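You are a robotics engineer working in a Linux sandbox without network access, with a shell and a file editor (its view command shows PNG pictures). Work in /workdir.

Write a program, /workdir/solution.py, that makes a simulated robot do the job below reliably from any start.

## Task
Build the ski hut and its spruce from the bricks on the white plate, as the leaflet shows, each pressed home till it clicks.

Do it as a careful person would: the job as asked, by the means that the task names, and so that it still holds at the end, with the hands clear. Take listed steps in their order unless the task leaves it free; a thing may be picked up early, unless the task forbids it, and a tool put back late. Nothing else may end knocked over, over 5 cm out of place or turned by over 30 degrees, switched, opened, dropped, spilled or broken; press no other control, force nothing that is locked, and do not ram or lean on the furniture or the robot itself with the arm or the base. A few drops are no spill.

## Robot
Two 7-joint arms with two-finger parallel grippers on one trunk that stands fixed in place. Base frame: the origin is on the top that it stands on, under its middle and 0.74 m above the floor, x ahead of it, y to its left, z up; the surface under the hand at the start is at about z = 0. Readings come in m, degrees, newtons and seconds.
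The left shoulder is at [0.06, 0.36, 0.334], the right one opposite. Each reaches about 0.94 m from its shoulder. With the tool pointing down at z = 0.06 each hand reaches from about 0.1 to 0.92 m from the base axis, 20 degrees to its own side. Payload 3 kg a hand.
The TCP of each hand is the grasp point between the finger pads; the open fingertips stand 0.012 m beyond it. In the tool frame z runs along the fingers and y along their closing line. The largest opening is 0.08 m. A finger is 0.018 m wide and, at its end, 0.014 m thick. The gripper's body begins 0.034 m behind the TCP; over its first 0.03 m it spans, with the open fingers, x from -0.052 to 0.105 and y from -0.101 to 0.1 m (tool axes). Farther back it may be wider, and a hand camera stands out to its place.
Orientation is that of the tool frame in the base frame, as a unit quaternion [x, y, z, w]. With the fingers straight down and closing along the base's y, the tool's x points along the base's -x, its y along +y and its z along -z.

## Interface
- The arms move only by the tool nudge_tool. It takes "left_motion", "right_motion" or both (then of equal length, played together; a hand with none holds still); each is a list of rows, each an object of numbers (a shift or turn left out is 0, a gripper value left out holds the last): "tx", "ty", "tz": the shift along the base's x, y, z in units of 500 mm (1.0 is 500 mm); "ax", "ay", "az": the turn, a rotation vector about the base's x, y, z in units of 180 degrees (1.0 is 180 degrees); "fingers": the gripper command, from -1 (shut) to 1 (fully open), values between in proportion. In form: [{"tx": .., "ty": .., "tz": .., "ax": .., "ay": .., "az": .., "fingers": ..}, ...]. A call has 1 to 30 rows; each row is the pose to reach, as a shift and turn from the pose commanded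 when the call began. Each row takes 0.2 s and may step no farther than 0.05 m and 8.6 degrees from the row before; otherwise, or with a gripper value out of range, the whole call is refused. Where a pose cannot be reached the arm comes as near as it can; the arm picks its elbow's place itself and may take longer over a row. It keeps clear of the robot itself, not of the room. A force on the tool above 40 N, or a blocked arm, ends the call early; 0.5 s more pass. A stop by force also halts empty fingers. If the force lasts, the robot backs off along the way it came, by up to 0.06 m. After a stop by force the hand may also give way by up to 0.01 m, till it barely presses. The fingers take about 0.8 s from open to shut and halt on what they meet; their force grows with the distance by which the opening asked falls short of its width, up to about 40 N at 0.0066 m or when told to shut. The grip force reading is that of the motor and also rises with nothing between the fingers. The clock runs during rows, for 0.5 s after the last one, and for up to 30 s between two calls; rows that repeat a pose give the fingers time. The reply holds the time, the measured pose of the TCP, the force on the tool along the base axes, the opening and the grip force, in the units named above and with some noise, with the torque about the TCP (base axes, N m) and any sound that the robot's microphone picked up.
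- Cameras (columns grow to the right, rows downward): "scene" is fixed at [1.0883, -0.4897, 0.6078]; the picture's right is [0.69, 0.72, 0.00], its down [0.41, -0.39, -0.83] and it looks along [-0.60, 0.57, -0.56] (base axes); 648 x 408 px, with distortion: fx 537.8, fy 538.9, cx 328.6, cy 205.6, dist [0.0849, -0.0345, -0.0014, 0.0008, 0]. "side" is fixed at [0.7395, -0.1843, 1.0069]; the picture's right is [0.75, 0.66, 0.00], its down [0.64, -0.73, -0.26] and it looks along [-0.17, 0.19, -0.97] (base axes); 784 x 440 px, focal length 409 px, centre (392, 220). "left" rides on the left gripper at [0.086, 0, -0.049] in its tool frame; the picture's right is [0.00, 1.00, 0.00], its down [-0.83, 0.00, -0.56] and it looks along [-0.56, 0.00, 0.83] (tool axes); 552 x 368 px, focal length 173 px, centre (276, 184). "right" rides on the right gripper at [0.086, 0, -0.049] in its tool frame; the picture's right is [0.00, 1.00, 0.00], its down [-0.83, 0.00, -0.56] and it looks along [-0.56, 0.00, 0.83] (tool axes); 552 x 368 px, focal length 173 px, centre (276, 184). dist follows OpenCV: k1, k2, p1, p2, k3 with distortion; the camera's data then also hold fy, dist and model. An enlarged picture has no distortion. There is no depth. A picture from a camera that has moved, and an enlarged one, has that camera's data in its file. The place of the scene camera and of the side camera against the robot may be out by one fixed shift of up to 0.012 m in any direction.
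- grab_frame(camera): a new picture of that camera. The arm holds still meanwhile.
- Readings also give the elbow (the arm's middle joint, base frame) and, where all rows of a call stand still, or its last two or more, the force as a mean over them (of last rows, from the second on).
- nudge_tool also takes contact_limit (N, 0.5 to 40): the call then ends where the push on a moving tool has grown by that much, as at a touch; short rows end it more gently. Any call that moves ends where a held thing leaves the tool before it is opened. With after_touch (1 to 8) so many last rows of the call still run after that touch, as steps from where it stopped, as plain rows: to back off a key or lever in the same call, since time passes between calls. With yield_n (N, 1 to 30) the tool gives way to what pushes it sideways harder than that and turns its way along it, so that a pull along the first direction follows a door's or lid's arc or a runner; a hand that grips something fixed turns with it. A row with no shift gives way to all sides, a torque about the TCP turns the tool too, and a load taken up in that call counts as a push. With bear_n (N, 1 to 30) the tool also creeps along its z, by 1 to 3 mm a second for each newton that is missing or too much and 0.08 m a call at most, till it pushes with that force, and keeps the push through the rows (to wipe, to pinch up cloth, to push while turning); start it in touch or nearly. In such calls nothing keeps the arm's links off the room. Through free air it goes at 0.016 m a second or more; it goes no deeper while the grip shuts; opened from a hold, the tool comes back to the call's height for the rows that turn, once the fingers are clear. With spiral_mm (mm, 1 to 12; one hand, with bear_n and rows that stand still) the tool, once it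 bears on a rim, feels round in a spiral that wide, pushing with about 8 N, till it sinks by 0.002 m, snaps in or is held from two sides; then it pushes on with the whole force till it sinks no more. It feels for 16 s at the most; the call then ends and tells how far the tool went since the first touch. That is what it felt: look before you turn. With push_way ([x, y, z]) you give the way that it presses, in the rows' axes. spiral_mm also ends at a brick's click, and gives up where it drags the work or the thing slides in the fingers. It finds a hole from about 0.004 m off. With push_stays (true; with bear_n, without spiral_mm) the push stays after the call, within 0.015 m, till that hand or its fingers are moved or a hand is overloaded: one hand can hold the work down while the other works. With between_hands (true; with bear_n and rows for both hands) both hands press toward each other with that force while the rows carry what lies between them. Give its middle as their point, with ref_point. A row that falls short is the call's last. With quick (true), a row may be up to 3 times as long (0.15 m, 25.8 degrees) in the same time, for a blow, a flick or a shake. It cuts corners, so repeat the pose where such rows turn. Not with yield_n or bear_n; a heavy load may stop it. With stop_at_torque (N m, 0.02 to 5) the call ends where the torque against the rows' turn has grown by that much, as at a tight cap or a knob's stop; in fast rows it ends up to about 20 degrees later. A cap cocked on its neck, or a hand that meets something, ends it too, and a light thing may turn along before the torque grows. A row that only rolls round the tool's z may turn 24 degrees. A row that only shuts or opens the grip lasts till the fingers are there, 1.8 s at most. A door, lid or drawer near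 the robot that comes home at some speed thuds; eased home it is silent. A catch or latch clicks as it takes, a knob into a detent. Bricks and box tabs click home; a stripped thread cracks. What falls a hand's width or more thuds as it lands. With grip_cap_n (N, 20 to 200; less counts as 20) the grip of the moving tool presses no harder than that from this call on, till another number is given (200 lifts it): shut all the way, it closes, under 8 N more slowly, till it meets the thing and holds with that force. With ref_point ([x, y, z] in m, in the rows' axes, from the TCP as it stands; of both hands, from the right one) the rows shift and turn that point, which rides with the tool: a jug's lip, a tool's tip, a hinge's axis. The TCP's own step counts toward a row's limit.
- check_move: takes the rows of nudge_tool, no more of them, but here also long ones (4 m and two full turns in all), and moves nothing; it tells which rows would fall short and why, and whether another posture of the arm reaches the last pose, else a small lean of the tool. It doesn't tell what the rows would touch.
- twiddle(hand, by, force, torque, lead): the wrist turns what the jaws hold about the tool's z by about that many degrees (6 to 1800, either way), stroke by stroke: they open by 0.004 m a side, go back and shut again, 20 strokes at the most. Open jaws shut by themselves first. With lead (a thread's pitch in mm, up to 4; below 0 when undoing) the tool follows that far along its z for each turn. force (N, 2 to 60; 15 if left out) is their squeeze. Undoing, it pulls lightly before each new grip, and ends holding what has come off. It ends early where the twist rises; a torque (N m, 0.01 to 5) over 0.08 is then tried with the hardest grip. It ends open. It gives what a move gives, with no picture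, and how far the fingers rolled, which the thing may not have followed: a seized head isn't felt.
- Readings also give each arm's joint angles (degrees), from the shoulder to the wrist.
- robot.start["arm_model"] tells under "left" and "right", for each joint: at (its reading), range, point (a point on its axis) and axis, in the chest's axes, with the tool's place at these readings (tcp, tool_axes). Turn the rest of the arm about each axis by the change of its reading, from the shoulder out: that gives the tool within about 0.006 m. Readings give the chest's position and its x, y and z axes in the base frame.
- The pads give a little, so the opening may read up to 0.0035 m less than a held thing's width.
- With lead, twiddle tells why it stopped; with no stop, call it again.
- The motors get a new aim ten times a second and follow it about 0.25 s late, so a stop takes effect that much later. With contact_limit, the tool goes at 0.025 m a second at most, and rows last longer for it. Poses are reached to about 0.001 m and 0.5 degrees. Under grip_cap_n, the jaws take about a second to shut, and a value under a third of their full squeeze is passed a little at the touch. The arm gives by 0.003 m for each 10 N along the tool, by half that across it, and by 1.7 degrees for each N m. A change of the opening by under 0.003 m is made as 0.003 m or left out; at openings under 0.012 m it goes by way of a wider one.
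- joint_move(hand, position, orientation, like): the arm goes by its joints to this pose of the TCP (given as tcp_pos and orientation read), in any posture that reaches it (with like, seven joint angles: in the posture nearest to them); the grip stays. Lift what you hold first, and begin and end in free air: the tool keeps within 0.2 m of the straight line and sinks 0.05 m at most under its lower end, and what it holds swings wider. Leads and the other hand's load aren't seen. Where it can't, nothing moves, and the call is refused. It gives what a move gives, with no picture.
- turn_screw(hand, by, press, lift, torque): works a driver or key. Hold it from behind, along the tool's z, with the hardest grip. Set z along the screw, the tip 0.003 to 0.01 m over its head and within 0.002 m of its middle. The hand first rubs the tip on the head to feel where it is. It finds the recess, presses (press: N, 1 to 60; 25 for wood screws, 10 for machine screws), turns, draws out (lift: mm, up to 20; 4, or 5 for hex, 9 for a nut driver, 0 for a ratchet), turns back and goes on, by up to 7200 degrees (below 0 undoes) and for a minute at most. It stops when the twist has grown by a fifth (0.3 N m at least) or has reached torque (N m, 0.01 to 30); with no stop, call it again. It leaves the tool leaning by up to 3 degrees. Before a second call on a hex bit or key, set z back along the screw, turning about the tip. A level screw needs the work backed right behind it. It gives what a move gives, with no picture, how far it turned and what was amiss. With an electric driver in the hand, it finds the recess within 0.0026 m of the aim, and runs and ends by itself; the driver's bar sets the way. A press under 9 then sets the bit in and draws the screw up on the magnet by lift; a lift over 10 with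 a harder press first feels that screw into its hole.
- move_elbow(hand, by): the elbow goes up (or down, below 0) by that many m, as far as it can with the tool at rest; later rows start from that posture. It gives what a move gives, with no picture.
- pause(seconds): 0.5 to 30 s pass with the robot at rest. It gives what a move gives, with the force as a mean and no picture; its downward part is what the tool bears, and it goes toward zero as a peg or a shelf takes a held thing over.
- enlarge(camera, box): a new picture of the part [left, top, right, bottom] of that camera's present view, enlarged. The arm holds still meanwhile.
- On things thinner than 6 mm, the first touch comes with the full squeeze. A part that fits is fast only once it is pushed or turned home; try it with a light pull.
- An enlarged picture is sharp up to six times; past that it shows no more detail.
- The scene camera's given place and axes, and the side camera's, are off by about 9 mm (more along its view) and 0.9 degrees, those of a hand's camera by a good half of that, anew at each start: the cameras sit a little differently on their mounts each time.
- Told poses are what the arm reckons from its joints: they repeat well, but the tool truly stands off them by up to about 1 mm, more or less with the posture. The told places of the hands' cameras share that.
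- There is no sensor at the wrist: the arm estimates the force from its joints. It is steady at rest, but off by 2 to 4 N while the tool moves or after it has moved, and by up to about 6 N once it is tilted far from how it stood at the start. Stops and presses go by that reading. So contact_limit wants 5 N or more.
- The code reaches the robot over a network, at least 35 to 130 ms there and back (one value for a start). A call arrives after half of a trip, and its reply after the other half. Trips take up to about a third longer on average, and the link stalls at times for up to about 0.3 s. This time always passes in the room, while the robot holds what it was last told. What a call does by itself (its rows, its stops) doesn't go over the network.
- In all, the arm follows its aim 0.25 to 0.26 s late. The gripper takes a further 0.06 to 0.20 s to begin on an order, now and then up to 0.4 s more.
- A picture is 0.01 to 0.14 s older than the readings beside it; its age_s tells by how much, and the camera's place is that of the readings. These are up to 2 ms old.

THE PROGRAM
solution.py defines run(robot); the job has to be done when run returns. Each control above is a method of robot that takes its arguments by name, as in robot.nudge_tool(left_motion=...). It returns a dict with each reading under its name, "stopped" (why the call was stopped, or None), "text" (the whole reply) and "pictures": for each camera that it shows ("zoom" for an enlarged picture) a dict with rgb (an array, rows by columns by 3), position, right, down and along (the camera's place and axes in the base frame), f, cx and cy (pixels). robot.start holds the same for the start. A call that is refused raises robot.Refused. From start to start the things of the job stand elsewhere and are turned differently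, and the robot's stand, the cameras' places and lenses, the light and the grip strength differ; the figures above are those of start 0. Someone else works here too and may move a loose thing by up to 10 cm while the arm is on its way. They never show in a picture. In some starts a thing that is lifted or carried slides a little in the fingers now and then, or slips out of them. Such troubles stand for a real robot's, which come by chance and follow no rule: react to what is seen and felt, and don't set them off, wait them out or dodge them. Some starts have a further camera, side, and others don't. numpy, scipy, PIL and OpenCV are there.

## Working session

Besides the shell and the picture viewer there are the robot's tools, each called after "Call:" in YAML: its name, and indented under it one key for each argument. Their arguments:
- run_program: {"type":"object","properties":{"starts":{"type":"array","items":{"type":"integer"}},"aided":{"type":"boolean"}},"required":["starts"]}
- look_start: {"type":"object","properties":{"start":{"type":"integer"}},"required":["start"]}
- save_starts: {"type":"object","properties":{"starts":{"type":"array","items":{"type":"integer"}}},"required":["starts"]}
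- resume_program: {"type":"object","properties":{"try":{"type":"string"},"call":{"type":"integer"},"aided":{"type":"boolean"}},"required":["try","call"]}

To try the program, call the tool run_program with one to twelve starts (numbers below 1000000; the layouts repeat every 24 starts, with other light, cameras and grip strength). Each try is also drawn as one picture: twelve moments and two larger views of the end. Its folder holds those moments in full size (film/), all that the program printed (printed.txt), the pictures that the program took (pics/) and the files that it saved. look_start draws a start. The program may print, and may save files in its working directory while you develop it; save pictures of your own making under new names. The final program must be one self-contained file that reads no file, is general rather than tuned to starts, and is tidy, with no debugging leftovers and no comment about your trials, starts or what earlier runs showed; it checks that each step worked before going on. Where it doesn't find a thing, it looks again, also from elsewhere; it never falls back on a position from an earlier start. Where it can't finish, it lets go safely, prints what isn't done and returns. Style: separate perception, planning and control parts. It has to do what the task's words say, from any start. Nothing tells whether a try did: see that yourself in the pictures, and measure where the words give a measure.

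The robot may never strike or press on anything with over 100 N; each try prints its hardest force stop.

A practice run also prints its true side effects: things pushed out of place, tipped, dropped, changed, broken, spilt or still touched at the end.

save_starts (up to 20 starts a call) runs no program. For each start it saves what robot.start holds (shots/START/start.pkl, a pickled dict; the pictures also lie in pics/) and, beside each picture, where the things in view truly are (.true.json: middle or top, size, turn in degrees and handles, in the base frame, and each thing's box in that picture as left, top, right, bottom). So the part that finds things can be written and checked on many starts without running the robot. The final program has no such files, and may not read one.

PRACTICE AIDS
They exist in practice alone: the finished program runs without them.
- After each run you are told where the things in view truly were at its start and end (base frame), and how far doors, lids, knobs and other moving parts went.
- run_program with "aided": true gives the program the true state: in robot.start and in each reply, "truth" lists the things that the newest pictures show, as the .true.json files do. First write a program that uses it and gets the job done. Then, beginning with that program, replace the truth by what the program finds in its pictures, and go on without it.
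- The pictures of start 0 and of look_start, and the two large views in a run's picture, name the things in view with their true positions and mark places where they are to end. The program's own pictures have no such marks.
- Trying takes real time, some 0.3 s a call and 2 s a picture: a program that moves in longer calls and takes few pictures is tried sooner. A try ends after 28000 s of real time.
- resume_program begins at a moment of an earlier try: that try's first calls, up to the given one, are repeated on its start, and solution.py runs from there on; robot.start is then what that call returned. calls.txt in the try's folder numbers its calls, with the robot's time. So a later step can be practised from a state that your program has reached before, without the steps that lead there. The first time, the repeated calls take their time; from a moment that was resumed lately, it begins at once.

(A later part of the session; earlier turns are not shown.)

```bash
cd /workdir && cat src/c1_view.py src/c2_room.py
```

```text
# ======================================================================================
# Perception: pictures and the fitting of wire models
# ======================================================================================

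def camera_pose(picture):
    """The camera's frame as the robot tells it: x right, y down, z along the view."""
    camera = np.eye(4)
    axes = np.array([picture["right"], picture["down"], picture["along"]], float).T
    camera[:3, :3] = Rotation.from_matrix(axes).as_matrix()
    camera[:3, 3] = picture["position"]
    return camera


class View:
    """A picture, its pinhole camera, and the blocks of the robot's own hand that screen part of it."""

    def __init__(self, rgb, camera, focal, centre, screens=()):
        self.rgb, self.camera, self.focal, self.centre = rgb, camera, focal, np.array(centre, float)
        self.screens = list(screens)
        self.size = np.array(rgb.shape[1::-1])
        self._tensor = None

    @staticmethod
    def of(picture, correction=np.eye(4), screens=()):
        rgb, focal = np.ascontiguousarray(picture["rgb"], np.uint8), picture["f"]
        centre = np.array([picture["cx"], picture["cy"]]) - 0.5
        if "dist" in picture:
            ideal = np.array([[focal, 0, centre[0]], [0, focal, centre[1]], [0, 0, 1]])
            real = ideal.copy()
            real[1, 1] = picture.get("fy", focal)
            rgb = cv2.undistort(rgb, real, np.array(picture["dist"], float), None, ideal)
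        return View(rgb, camera_pose(picture) @ correction, focal, centre, screens)

    @property
    def eye(self):
        return self.camera[:3, 3]

    def project(self, points):
        local = (np.asarray(points) - self.eye) @ self.camera[:3, :3]
        return self.centre + self.focal * local[..., :2] / np.maximum(local[..., 2:], 1e-4)

    def shows(self, points, border=2):
        pixels = self.project(points)
        return ((pixels >= border) & (pixels <= self.size - 1 - border)).all(-1)

    def pixel_size(self, point):
        """How wide a pixel is at that point."""
        return (point - self.eye) @ self.camera[:3, 2] / self.focal

    def flatten(self, corner, across, down, size):
        """The picture laid onto a plane, given by its first pixel and the steps to the next ones."""
        lens = np.array([[self.focal, 0, self.centre[0]], [0, self.focal, self.centre[1]], [0, 0, 1]])
        mapping = lens @ self.camera[:3, :3].T @ np.array([across, down, corner - self.eye]).T
        return cv2.warpPerspective(self.rgb, mapping, tuple(int(n) for n in size),
                                   flags=cv2.INTER_LINEAR | cv2.WARP_INVERSE_MAP, borderMode=cv2.BORDER_REPLICATE)

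    def from_above(self, middle, half, pixel):
        """The view turned to look straight down, with the level of `middle` at a true scale."""
        count = 2 * np.ceil(np.broadcast_to(half, 2) / pixel).astype(int) + 1
        corner = middle + np.array([-(count[0] // 2), count[1] // 2, 0]) * pixel
        rgb = self.flatten(corner, (pixel, 0, 0), (0, -pixel, 0), count)
        centre = (self.eye - corner)[:2] * (1, -1) / pixel
        return View(rgb, pose(self.eye, (math.pi, 0, 0)), (self.eye[2] - middle[2]) / pixel, centre)

    def on_level(self, pixels, level):
        pixels = np.asarray(pixels, float)
        rays = np.concatenate([(pixels - self.centre) / self.focal, np.ones(pixels.shape[:-1] + (1,))], -1)
        rays = rays @ self.camera[:3, :3].T
        return self.eye + rays * (level - self.eye[2]) / rays[..., 2:]

    @property
    def tensor(self):
        """Products of the colour gradients (xx, xy, yy), in units of the picture's grain."""
        if self._tensor is None:
            image = cv2.GaussianBlur(self.rgb.astype(np.float32), (0, 0), 0.8)
            gx, gy = (cv2.Scharr(image, -1, dx, 1 - dx, scale=1 / 32) for dx in (1, 0))
            tensor = np.stack([(gx * gx).sum(2), (gx * gy).sum(2), (gy * gy).sum(2)], 2)
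            grain = np.percentile((tensor[..., 0] + tensor[..., 2])[::3, ::3], 35)
            self._tensor = tensor / np.float32(np.clip(grain, 0.4, 6.0))
        return self._tensor


def edge_strength(tensor, normal):
    """How strongly the colour changes along the normals, and how strongly across them."""
    nx, ny = normal[..., 0], normal[..., 1]
    through = np.maximum(tensor[..., 0] * nx * nx + 2 * tensor[..., 1] * nx * ny + tensor[..., 2] * ny * ny, 0)
    return np.sqrt(through), np.sqrt(np.maximum(tensor[..., 0] + tensor[..., 2] - through, 0))


def edge_credit(through, across):
    """0 to 1: how clearly there is an edge that runs the expected way."""
    excess = np.maximum(through - 1.5 * across - 1.0, 0)
    return excess / (excess + 2.5)


@dataclass
class Wire:
    """Sample points of a model's visible edges, in the model's frame."""
    points: np.ndarray
    ways: np.ndarray
    on_stud: np.ndarray
    owner: np.ndarray

    @staticmethod
    def of(model, frame, view, screens=(), spacing=1.6 * MM):
        """`model` is a list of bricks in `frame`; `screens` are bricks or blocks that may hide it."""
        eye = apply(invert(frame), view.eye)
        pieces = []
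        for index, brick in enumerate(model):
            points, ways, on_stud = brick.shape.wire(apply(invert(brick.pose), eye), spacing)
            pieces.append((apply(brick.pose, points), ways @ brick.pose[:3, :3].T, on_stud,
                           np.full(len(points), index)))
        wire = Wire(*(np.concatenate(column) for column in zip(*pieces)))
        steep = np.abs((unit(wire.points - eye) * wire.ways).sum(1)) < 0.94
        wire = wire.only(steep & view.shows(apply(frame, wire.points), border=4))
        for screen in [*model, *(screen.moved(invert(frame)) for screen in [*screens, *view.screens])]:
            wire = wire.only(~hides(screen, eye, wire.points))
        return wire

    def only(self, chosen):
        return Wire(self.points[chosen], self.ways[chosen], self.on_stud[chosen], self.owner[chosen])

    def draw(self, frame, view):
        """Where the points fall in the view, and the edges' normals there."""
        pixels = view.project(apply(frame, self.points))
        along = unit(view.project(apply(frame, self.points + 0.1 * MM * self.ways)) - pixels)
        return pixels, along[:, ::-1] * (1, -1)


def hides(screen, eye, points):
    if isinstance(screen, Box):
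        return screen.hides(eye, points)
    inward = invert(screen.pose)
    return screen.shape.hides(apply(inward, eye), apply(inward, points))


def nearest_edges(view, pixels, normals, reach):
    """For each pixel, the offset along its normal to the likeliest edge, and that edge's credit."""
    span = int(math.ceil(reach)) + 1
    steps = np.arange(-span, span + 1)
    spots = (pixels[:, None] + normals[:, None] * steps[:, None]).astype(np.float32)
    through, across = edge_strength(cv2.remap(view.tensor, spots, None, cv2.INTER_LINEAR), normals[:, None])
    before, here, after = through[:, :-2], through[:, 1:-1], through[:, 2:]
    credit = edge_credit(here, across[:, 1:-1]) * ((here >= before) & (here > after))
    offset = steps[1:-1] + 0.5 * (after - before) / np.maximum(2 * here - before - after, 1e-6)
    best = (credit * here ** 0.3 * np.exp(-np.minimum((offset / reach) ** 2, 9))).argmax(1)
    rows = np.arange(len(pixels))
    return np.clip(offset[rows, best], -span, span), credit[rows, best]


def pixel_slopes(view, points, normals):
    """How far each point's picture moves along its normal as the point moves in space."""
    local = (points - view.eye) @ view.camera[:3, :3]
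    depth = local[:, 2:]
    slopes = np.hstack([normals, -(normals * local[:, :2]).sum(1, keepdims=True) / depth])
    return (slopes * view.focal / depth) @ view.camera[:3, :3].T


@dataclass
class Fit:
    pose: np.ndarray
    wire: Wire
    support: np.ndarray         # for each point of the wire, 0 to 1: how well the picture bears it out

    def share(self, chosen=slice(None)):
        return float(self.support[chosen].mean()) if self.support[chosen].size else 0.0

    @property
    def quality(self):
        return (self.share(self.wire.on_stud) + self.share(~self.wire.on_stud)) / 2


ON_TABLE = np.array([1.0, 1.0, 1.5 * MM, 0.2 * DEG, 0.2 * DEG, 9.0])


def refine(view, model, start, screens=(), freedom=ON_TABLE, reaches=(1.6, 1.2, 0.8, 0.6, 0.45, 0.35), axes=np.eye(3)):
    """Moves the model from `start` onto the picture's edges.

    `freedom` is the spread that its shifts along and turns about `axes` may have; `reaches` are
    the distances in mm within which edges are sought, round by round.
    """
    frame, moved = start.copy(), np.zeros(6)
    scale = view.pixel_size(start[:3, 3])
    for turn, reach in enumerate(reaches):
        if turn in (0, 3):
            wire = Wire.of(model, frame, view, screens, spacing=max(1.6 * MM, 3 * scale))
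            if len(wire.points) < 12:
                return Fit(frame, wire, np.zeros(len(wire.points)))
        reach = max(reach * MM / scale, 1.3)
        pixels, normals = wire.draw(frame, view)
        offset, credit = nearest_edges(view, pixels, normals, reach)
        points = apply(frame, wire.points)
        slopes = pixel_slopes(view, points, normals)
        slopes = np.hstack([slopes @ axes, np.cross(points - frame[:3, 3], slopes) @ axes])
        step = np.zeros(6)
        for _ in range(4):
            weight = 0.3 * credit / (1 + ((offset - slopes @ step) / (0.45 * reach)) ** 2) ** 2
            step = np.linalg.solve(slopes.T @ (slopes * weight[:, None]) + np.diag(freedom ** -2),
                                   slopes.T @ (weight * offset) - moved * freedom ** -2)
        moved += step
        frame[:3, 3] += axes @ step[:3]
        frame[:3, :3] = pose(rotvec=axes @ step[3:])[:3, :3] @ frame[:3, :3]
    return Fit(frame, wire, support_of(view, wire, frame))


def support_of(view, wire, frame):
    if not len(wire.points):
        return np.zeros(0)
    tolerance = max(0.45 * MM / view.pixel_size(frame[:3, 3]), 1.2)
    offset, credit = nearest_edges(view, *wire.draw(frame, view), tolerance)
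    return np.minimum(1.6 * credit, 1) * np.exp(-(offset / tolerance) ** 4)


class EdgeMaps:
    """A view's edges, sorted by direction and spread a little, for trying many places at once."""
    BINS = 12

    def __init__(self, view, spread=1.0):
        self.view = view
        angles = np.arange(self.BINS) * math.pi / self.BINS
        self.maps = []
        for angle in angles:
            normal = np.array([math.cos(angle), math.sin(angle)], np.float32)
            credit = cv2.GaussianBlur(edge_credit(*edge_strength(view.tensor, normal)), (0, 0), spread)
            self.maps.append(credit - 0.6 * cv2.blur(credit, (9, 9)))

    def best_shift(self, wire, frame, reach):
        """The shift of the wire's picture, within `reach` pixels, that meets most edges, and its score."""
        pixels, normals = wire.draw(frame, self.view)
        bins = np.rint(np.arctan2(normals[:, 1], normals[:, 0]) * self.BINS / math.pi).astype(int) % self.BINS
        corner = np.rint(pixels).astype(int) - reach
        inside = ((corner >= 0) & (corner + 2 * reach < self.view.size)).all(1)
        scores = np.zeros((2, 2 * reach + 1, 2 * reach + 1), np.float32)
        for (x, y), direction, group in zip(corner[inside], bins[inside], wire.on_stud[inside].astype(int)):
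            scores[group] += self.maps[direction][y:y + 2 * reach + 1, x:x + 2 * reach + 1]
        counts = np.maximum(np.bincount(wire.on_stud, minlength=2), 20)
        total = scores[0] / counts[0] + scores[1] / counts[1]
        y, x = np.unravel_index(total.argmax(), total.shape)
        return np.array([x - reach, y - reach]), float(total[y, x])


def search(view, model, guesses, reach, screens=(), pixel=0.7 * MM, keep=1):
    """Slides each guessed pose over the level by up to `reach`; gives the best as (score, pose)."""
    corners = np.concatenate([brick.bulk.moved(guess).corners() for brick in model for guess in guesses])
    middle = (corners.min(0) + corners.max(0)) / 2
    if view.eye[2] < corners[:, 2].max() + 5 * MM:
        middle[2] = corners[:, 2].min()
    shadow = view.on_level(view.project(corners), middle[2])
    half = np.minimum(np.abs(shadow - middle).max(0)[:2], 0.16) + reach + 4 * MM
    maps = EdgeMaps(view.from_above(middle, half, pixel))
    found = []
    for guess in guesses:
        wire = Wire.of(model, guess, view, screens, spacing=3 * MM)
        shift, score = maps.best_shift(wire, guess, int(reach / pixel))
        found.append((score, shifted(guess, (shift[0] * pixel, -shift[1] * pixel, 0))))
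    return sorted(found, key=lambda entry: -entry[0])[:keep]


# ======================================================================================
# Perception: what stands in the way
# ======================================================================================

AREA = ((-0.15, -0.75), (1.25, 0.85))       # the part of the base plane that is searched
LEAFLET_SIZE, LEAFLET_LEAN = (0.42, 0.297), 30 * DEG
LEAFLET_PRINT = """
.####.......................
.####.......................
.+..++.+..#+.++#+.+.#++..+#.
..+++.............+.....+...
..+....##..+#+...###...+#...
.++++..++...+#+..+#+...##...
..+++..+++...++..++++..+++..
............................
+...+++.+.#+...#+...+##...#.
.++.....+....+....+.........
.+#+...++...++...+++#+.++#+.
.###...##...###+.####.+###+.
.++++..+++..++++.+++#..++#+.
...+..........+....++.......
....+#....+........+++......
..+.#....+##+......###+##...
.++++...+#####.....###+##...
.####+..+#####.....#+#+##...
.++++.....++#......#+#+##...
...+........+......++++++...
"""


def outline(view, solids, grow=0):
    """A mask of the pixels that the bricks or blocks cover."""
    mask = np.zeros(view.rgb.shape[:2], np.uint8)
    for solid in solids:
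        if isinstance(solid, Box):
            corners = surface_points([solid], 0.1)
        else:
            corners = apply(solid.pose, np.vstack([solid.shape.corners, solid.shape.crown]))
        corners = corners[(corners - view.eye) @ view.camera[:3, 2] > 0.01]
        if len(corners) > 2:
            cv2.fillConvexPoly(mask, cv2.convexHull(np.rint(view.project(corners)).astype(np.int32)), 1)
    return cv2.dilate(mask, np.ones((2 * grow + 1,) * 2, np.uint8)) > 0


def stack_levels(views, layers, levels, cell):
    """Lays one value picture per view onto each level; gives the sums as (level, x, y)."""
    xs, ys = (np.arange(low, high, cell) for low, high in zip(*AREA))
    volume = np.zeros((len(levels), len(xs), len(ys)), np.float32)
    for view, layer in zip(views, layers):
        for k, level in enumerate(levels):
            pixels = view.project(grid(xs, ys, [level])).reshape(len(xs), len(ys), 2).astype(np.float32)
            volume[k] += cv2.remap(layer.astype(np.float32), pixels.clip(-9, 9999), None, cv2.INTER_LINEAR)
    return volume


def find_leaflet(views):
    """The pose of the middle of the leaflet's foot (y points behind it), and how well its print matches."""
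    cell = 7.5 * MM
    ink = np.array([[{".": 0, "+": 0.5, "#": 1}[c] for c in row] for row in LEAFLET_PRINT.split()])
    weights = (ink - ink.mean()).ravel() / np.abs(ink - ink.mean()).sum()
    rows, columns = ink.shape
    up = (rows - 0.5 - np.arange(rows)) * LEAFLET_SIZE[1] / rows
    sideways = (np.arange(columns) + 0.5 - columns / 2) * LEAFLET_SIZE[0] / columns
    spots = grid(up * math.sin(LEAFLET_LEAN), sideways)[:, ::-1]
    spot_level = np.repeat(np.arange(rows), columns)
    layers = []
    for view in views:
        bright = cv2.GaussianBlur(view.rgb.min(2).astype(np.float32), (0, 0), 1.5) + 5
        paper = cv2.morphologyEx(bright, cv2.MORPH_CLOSE, np.ones((35, 35), np.uint8))
        pale = cv2.blur(view.rgb.min(2) / (view.rgb.max(2) + 1.0), (25, 25)) > 0.62
        dark = np.minimum(1 - bright / paper, 0.6)
        layers.append((dark - cv2.blur(dark, (45, 45))) * pale * ~outline(view, view.screens, 3))
    volume = stack_levels(views, layers, 0.005 + up * math.cos(LEAFLET_LEAN), cell)
    pad = int(0.3 / cell)
    padded, (nx, ny) = np.pad(volume, ((0, 0), (pad, pad), (pad, pad))), volume.shape[1:]

    def turned(yaw):
        return spots @ flat_pose(0, 0, yaw)[:2, :2].T / cell

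    def coarse(yaw):
        scores = np.zeros((nx, ny), np.float32)
        for (i, j), k, weight in zip(np.rint(turned(yaw)).astype(int) + pad, spot_level, weights):
            scores += np.float32(weight) * padded[k, i:i + nx, j:j + ny]
        return scores.max(), *np.unravel_index(scores.argmax(), scores.shape), yaw

    def fine(i, j, yaw):
        return weights @ ndimage.map_coordinates(volume, [spot_level, *(turned(yaw) + (i, j)).T], order=1), i, j, yaw

    best = max(coarse(yaw) for yaw in np.arange(0, 360, 4) * DEG)
    steps = np.linspace(-1, 1, 7)
    score, i, j, yaw = max(fine(*(best[1:] + step)) for step in grid(steps, steps, 3 * DEG * steps))
    return flat_pose(AREA[0][0] + i * cell, AREA[0][1] + j * cell, yaw), float(score)


def leaflet_blocks(foot):
    """The leaning sheet and the stand behind it."""
    (width, length), half = LEAFLET_SIZE, LEAFLET_SIZE[0] / 2 + 5 * MM
    sheet = foot @ pose((0, 0, 5 * MM), (-LEAFLET_LEAN, 0, 0))
    return [Box.between((-half, -3 * MM, -0.01), (half, 0.02, length + 5 * MM), sheet),
            Box.between((-width / 2, 0.1, 0), (width / 2, 0.2, 0.14), foot)]


def find_bins(views, screens):
    """Blocks round whatever stands on the table and is blue from every side."""
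    cell, height, flare = 0.008, 0.115, 0.009
    masks, blue = [~outline(view, [*view.screens, *screens], 3) for view in views], []
    for view, mask in zip(views, masks):
        r, g, b = np.moveaxis(view.rgb.astype(np.float32), 2, 0)
        found = cv2.morphologyEx(np.uint8((b > 1.7 * r + 8) & (b > 1.15 * g)), cv2.MORPH_OPEN, np.ones((3, 3), np.uint8))
        found = cv2.morphologyEx(found, cv2.MORPH_CLOSE, np.ones((9, 9), np.uint8))
        for contour in cv2.findContours(found, cv2.RETR_EXTERNAL, cv2.CHAIN_APPROX_SIMPLE)[0]:
            cv2.fillConvexPoly(found, cv2.convexHull(contour), 1)
        blue.append(found * mask)
    votes, seen = (stack_levels(views, layers, (0.005, 0.05, 0.09), cell) for layers in (blue, masks))
    labels, count = ndimage.label((votes >= 0.7 * seen - 0.05).all(0) & (votes.sum(0) > 3.5))
    blocks = []
    for label in range(1, count + 1):
        cells = np.argwhere(labels == label)
        if len(cells) >= 30:
            middle, size, angle = cv2.minAreaRect((cells * cell + AREA[0]).astype(np.float32))
            blocks.append(Box(flat_pose(*middle, angle * DEG, height / 2), np.array([*size, height]) / 2 + (flare, flare, 0)))
    return blocks
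```

```bash
cd /workdir && cat src/c3_bricks.py
```

```text
# ======================================================================================
# Perception: finding and naming the bricks
# ======================================================================================

KINDS = {(seat.shape, seat.colour) for seat in SEATS}
TRUSTED = 0.5               # the least quality of a fit that is taken for a brick


def log_colour(rgb):
    """Brightness, redness and blueness, on a scale where a change of the light is a shift."""
    r, g, b = np.moveaxis(np.log(np.asarray(rgb, np.float32) + 6), -1, 0)
    return np.stack([(r + g + b) / 3, r - g, b - g], -1)


class TableMap:
    """A wide picture laid onto the table: where something lies that hasn't the wood's colour."""
    CELL = 2.5 * MM

    def __init__(self, view, screens):
        middle, half = np.array([*view.eye[:2], 0.01]), min(0.55, 1.45 * view.eye[2] + 0.05)
        self.view = view.from_above(middle, half, self.CELL)
        free = np.repeat(np.uint8(255) * ~outline(view, [*screens, *view.screens], grow=2)[..., None], 3, 2)
        free[[0, -1]] = free[:, [0, -1]] = 0
        self.seen = View(free, view.camera, view.focal, view.centre).from_above(middle, half, self.CELL).rgb[..., 0] > 250
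        self.colour = log_colour(cv2.GaussianBlur(self.view.rgb, (0, 0), 0.8))
        self.wood = self._wood()
        light, tint = self.colour[..., 0], np.linalg.norm(self.colour[..., 1:] - self.wood[1:], axis=2)
        rough = cv2.blur(np.abs(light - cv2.GaussianBlur(light, (0, 0), 2)), (5, 5))
        wooden = np.float32(self.seen & (tint < 0.085) & (rough < 0.035) & (light < self.wood[0] + 0.55))
        weight = cv2.blur(wooden, (71, 71))
        ground = (cv2.blur(self.colour * wooden[..., None], (71, 71)) + 0.01 * self.wood) / (weight[..., None] + 0.01)
        self.contrast = self.colour - ground
        self.on_table = cv2.blur(wooden, (37, 37)) > 0.33 * np.maximum(cv2.blur(np.float32(self.seen), (37, 37)), 0.4)
        odd = np.hypot(np.linalg.norm(self.contrast[..., 1:], axis=2) / 0.1, np.maximum(self.contrast[..., 0], 0) / 0.5)
        self.odd = self.seen & (odd > 1)

    def _wood(self):
        """The commonest dull yellow colour."""
        colours = self.colour[self.seen]
        edges = np.arange(-0.6, 0.61, 0.02)
        counts = ndimage.gaussian_filter(np.histogram2d(colours[:, 1], colours[:, 2], (edges, edges))[0], 2)
        expected = np.exp(-((grid(edges[:-1], edges[:-1]) - (0.08, -0.24)) ** 2).sum(1) / 0.15 ** 2 / 2)
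        tint = grid(edges[:-1], edges[:-1])[(counts.ravel() * expected).argmax()] + 0.01
        alike = colours[np.linalg.norm(colours[:, 1:] - tint, axis=1) < 0.08]
        return np.median(alike, 0) if len(alike) else np.array([5.0, *tint])

    def is_bare(self, brick, seen=0.9):
        """Whether the map shows at least that share of the brick's place, and nothing but wood there."""
        patch = outline(self.view, [brick])
        return patch.sum() > 60 and self.seen[patch].mean() > seen and self.odd[patch & self.seen].mean() < 0.2

    def explain(self, solids):
        self.odd &= ~outline(self.view, solids, grow=3)

    def spots(self):
        """Yields the middles of unexplained patches that could be bricks, the plainest first."""
        untried, seen = np.uint8(self.on_table), np.maximum(cv2.blur(np.float32(self.seen), (41, 41)), 0.1)
        while True:
            odd = np.float32(self.odd)
            share = cv2.blur(odd, (11, 11)) - 1.3 * cv2.blur(odd, (41, 41)) / seen
            _, peak, _, pixel = cv2.minMaxLoc(cv2.GaussianBlur(share, (0, 0), 1.5) * untried)
            if peak < 0.3:
                return
            cv2.circle(untried, pixel, 9, 0, -1)
            yield self.view.on_level(pixel, 0.01)

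    def assembly_guesses(self, model, frame):
        """Poses within 0.15 m of `frame` where the model's outline covers what isn't wood, the likeliest first."""
        evidence, found = np.where(self.seen, np.float32(self.odd), np.float32(0.4)), []
        rows, columns = np.indices(evidence.shape)
        places = self.view.on_level(np.dstack([columns, rows]), 0.01)
        near = np.linalg.norm(places[..., :2] - frame[:2, 3], axis=2) < 0.15
        window = self.view.from_above(np.array([*frame[:2, 3], 0.01]), 0.13, self.CELL)
        for yaw in np.arange(0, 360, 8) * DEG:
            bricks = [brick.moved(flat_pose(*frame[:2, 3], yaw)) for brick in model]
            inside, around = outline(window, bricks), outline(window, bricks, grow=5)
            template = inside / inside.sum() - 0.7 * (around & ~inside) / (around & ~inside).sum()
            scores = cv2.filter2D(evidence, -1, np.float32(template)) * near
            found.append((scores.max(), flat_pose(*places.reshape(-1, 3)[scores.argmax(), :2], yaw)))
        guesses = []
        for _, guess in sorted(found, key=lambda entry: -entry[0]):
            if not any(np.all(np.less(gap(guess, other), (0.012, 10 * DEG))) for other in guesses):
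                guesses.append(guess)
        return guesses

    def plate_guesses(self):
        """Poses of pale patches with about the plate's size, the likeliest first."""
        pale = self.seen & (self.contrast @ (1 / 0.4, -1 / 0.25, 1 / 0.12) > 0.8)
        pale = cv2.morphologyEx(np.uint8(pale), cv2.MORPH_CLOSE, np.ones((5, 5), np.uint8))
        pale = cv2.morphologyEx(pale, cv2.MORPH_OPEN, cv2.getStructuringElement(cv2.MORPH_ELLIPSE, (17, 17)))
        guesses = []
        for contour in cv2.findContours(pale, cv2.RETR_EXTERNAL, cv2.CHAIN_APPROX_NONE)[0]:
            middle, size, angle = cv2.minAreaRect(contour)
            misfit = np.abs(np.sort(size)[::-1] * self.CELL - 2 * BASE.half).sum()
            if misfit < 0.07:
                yaw = -(angle + (0 if size[0] > size[1] else 90)) * DEG
                guesses.append((misfit, flat_pose(*self.view.on_level(middle, 0.01)[:2], yaw)))
        return [guess for _, guess in sorted(guesses, key=lambda entry: entry[0])]


def colour_of(view, brick, screens=()):
    """The name of the brick's colour, judged against the wood round it."""
    inside = ndimage.binary_erosion(outline(view, [brick]), iterations=2) & ~outline(view, screens)
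    margin = int(0.02 / view.pixel_size(brick.pose[:3, 3]))
    around = outline(view, [brick], margin) & ~outline(view, [brick, *screens], margin // 4)
    if inside.sum() < 20 or around.sum() < 20:
        return None
    colours = log_colour(view.rgb[inside]) - np.median(log_colour(view.rgb[around]), 0)
    vivid = np.linalg.norm(colours[:, 1:] - (-0.08, 0.24), axis=1)
    light, red, blue = np.median(colours[vivid >= np.median(vivid)], 0)
    if red < -0.4:
        return "green"
    if red > 0.75:
        return "red"
    if blue < -0.45:
        return "yellow"
    if red > 0.08:
        return "brown"
    return "white" if brick.shape is FLAT else "grey"


def identify(view, spot, screens=(), shapes=SHAPES, reach=0.016):
    """The upright brick that lies near the spot, with the quality of its fit; (None, 0) if there is none."""
    best = None, 0.0
    for shape in shapes:
        model = [Brick(shape, "", np.eye(4))]
        guesses = [flat_pose(*spot[:2], yaw) for yaw in np.arange(0, 360 / shape.turns, 7.5) * DEG]
        for _, guess in search(view, model, guesses, reach + (0.016 if shape is LONG else 0), screens, keep=3):
            fit = refine(view, model, guess, screens)
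            quality = fit.quality + (0.04 if shape is LONG else 0)
            if quality > max(best[1], TRUSTED):
                brick = Brick(shape, "", flat_pose(*fit.pose[:2, 3], yaw_of(fit.pose)))
                brick.colour = colour_of(view, Brick(shape, "", fit.pose), screens)
                if (shape, brick.colour) in KINDS:
                    best = brick, quality
    return best


def locate(view, model, guess, reach, swing, screens=(), freedom=ON_TABLE):
    """The best fit of the model within `reach` of the guess and turned by `swing` at most."""
    radius = max(np.linalg.norm(brick.bulk.corners()[:, :2], axis=1).max() for brick in model)
    count = math.ceil(swing * radius / (2 * MM))
    guesses = [guess @ flat_pose(0, 0, yaw) for yaw in np.linspace(-swing, swing, 2 * count + 1)]
    fits = [refine(view, model, start, screens, freedom)
            for _, start in search(view, model, guesses, reach, screens, keep=3)]
    return max(fits, key=lambda fit: fit.quality)


def is_sound(view, model, fit, screens=()):
    """Whether a fit of the plate is borne out by its outline, and better than it would be a row of studs away."""
    def outline_share(frame):
        wire = Wire.of(model, frame, view, screens, spacing=3 * MM)
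        return Fit(frame, wire, support_of(view, wire, frame)).share(~wire.on_stud)

    shares = [outline_share(fit.pose @ pose(step)) for step in grid((0, -PITCH, PITCH), (0, -PITCH, PITCH), [0])]
    say("sound", np.round(shares, 2))
    return fit.quality > TRUSTED - 0.1 and shares[0] > max(0.4, *shares[1:])


RESTING = np.array([1.0, 1.0, 3 * MM, 1.5 * DEG, 1.5 * DEG, 9.0])               # that of a brick on top of studs
IN_HAND = np.array([5 * MM, 1 * MM, 1 * MM, 0.4 * DEG, 2 * DEG, 0.6 * DEG])     # a held brick's freedom in the tool frame


def locate_held(view, tool, load, screens):
    """The best fit of a held brick, given in the tool frame, that may have slid or turned between the pads."""
    model, start = alone(load), tool @ load.pose
    wire, reach = Wire.of(model, start, view, screens, spacing=3 * MM), 0.7 * MM / view.pixel_size(start[:3, 3])
    slides = grid(np.arange(-8, 8.1, 2) * MM, np.arange(-6, 10.1, 2) * MM, np.arange(-24, 25, 4) * DEG)
    frames = [tool @ pose((x, 0, z), (0, pitch, 0)) @ load.pose for x, z, pitch in slides] if len(wire.points) else []
    merits = [nearest_edges(view, *wire.draw(frame, view), reach)[1].mean() for frame in frames]
    starts = [start] + [frames[k] for k in np.argsort(merits)[-6:]]
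    fits = [refine(view, model, start, screens, IN_HAND, axes=tool[:3, :3]) for start in starts]
    return max(fits, key=lambda fit: fit.quality + 0.02 * (fit is fits[0]))


def calibrate(sightings, plate):
    """The error of a hand camera's mount, the plate's pose and the misfit that is left.

    Each sighting is the camera's pose as told, and the plate's pose as seen in the camera's frame.
    """
    corners = grid(*[(-h, h) for h in BASE.half], [PLATE_HEIGHT])

    def misfits(x):
        for camera, seen in sightings:
            a = apply(invert(camera @ pose(x[:3], x[3:6])) @ flat_pose(*x[6:]), corners)
            b = apply(seen, corners)
            yield (a[:, :2] / a[:, 2:] * b[:, 2:] - b[:, :2]).ravel() / (1 + 30 * b[0, 2] ** 2)

    def residuals(x):
        return np.concatenate([x[:3] / (6 * MM), x[3:6] / (0.8 * DEG), *(m / (0.2 * MM) for m in misfits(x))])

    start = [0, 0, 0, 0, 0, 0, *plate[:2, 3], yaw_of(plate)]
    x = least_squares(residuals, start, loss="soft_l1", x_scale=[MM] * 3 + [0.01] * 3 + [MM, MM, 0.01]).x
    return pose(x[:3], x[3:6]), flat_pose(*x[6:]), max(np.abs(m).max() for m in misfits(x))
```

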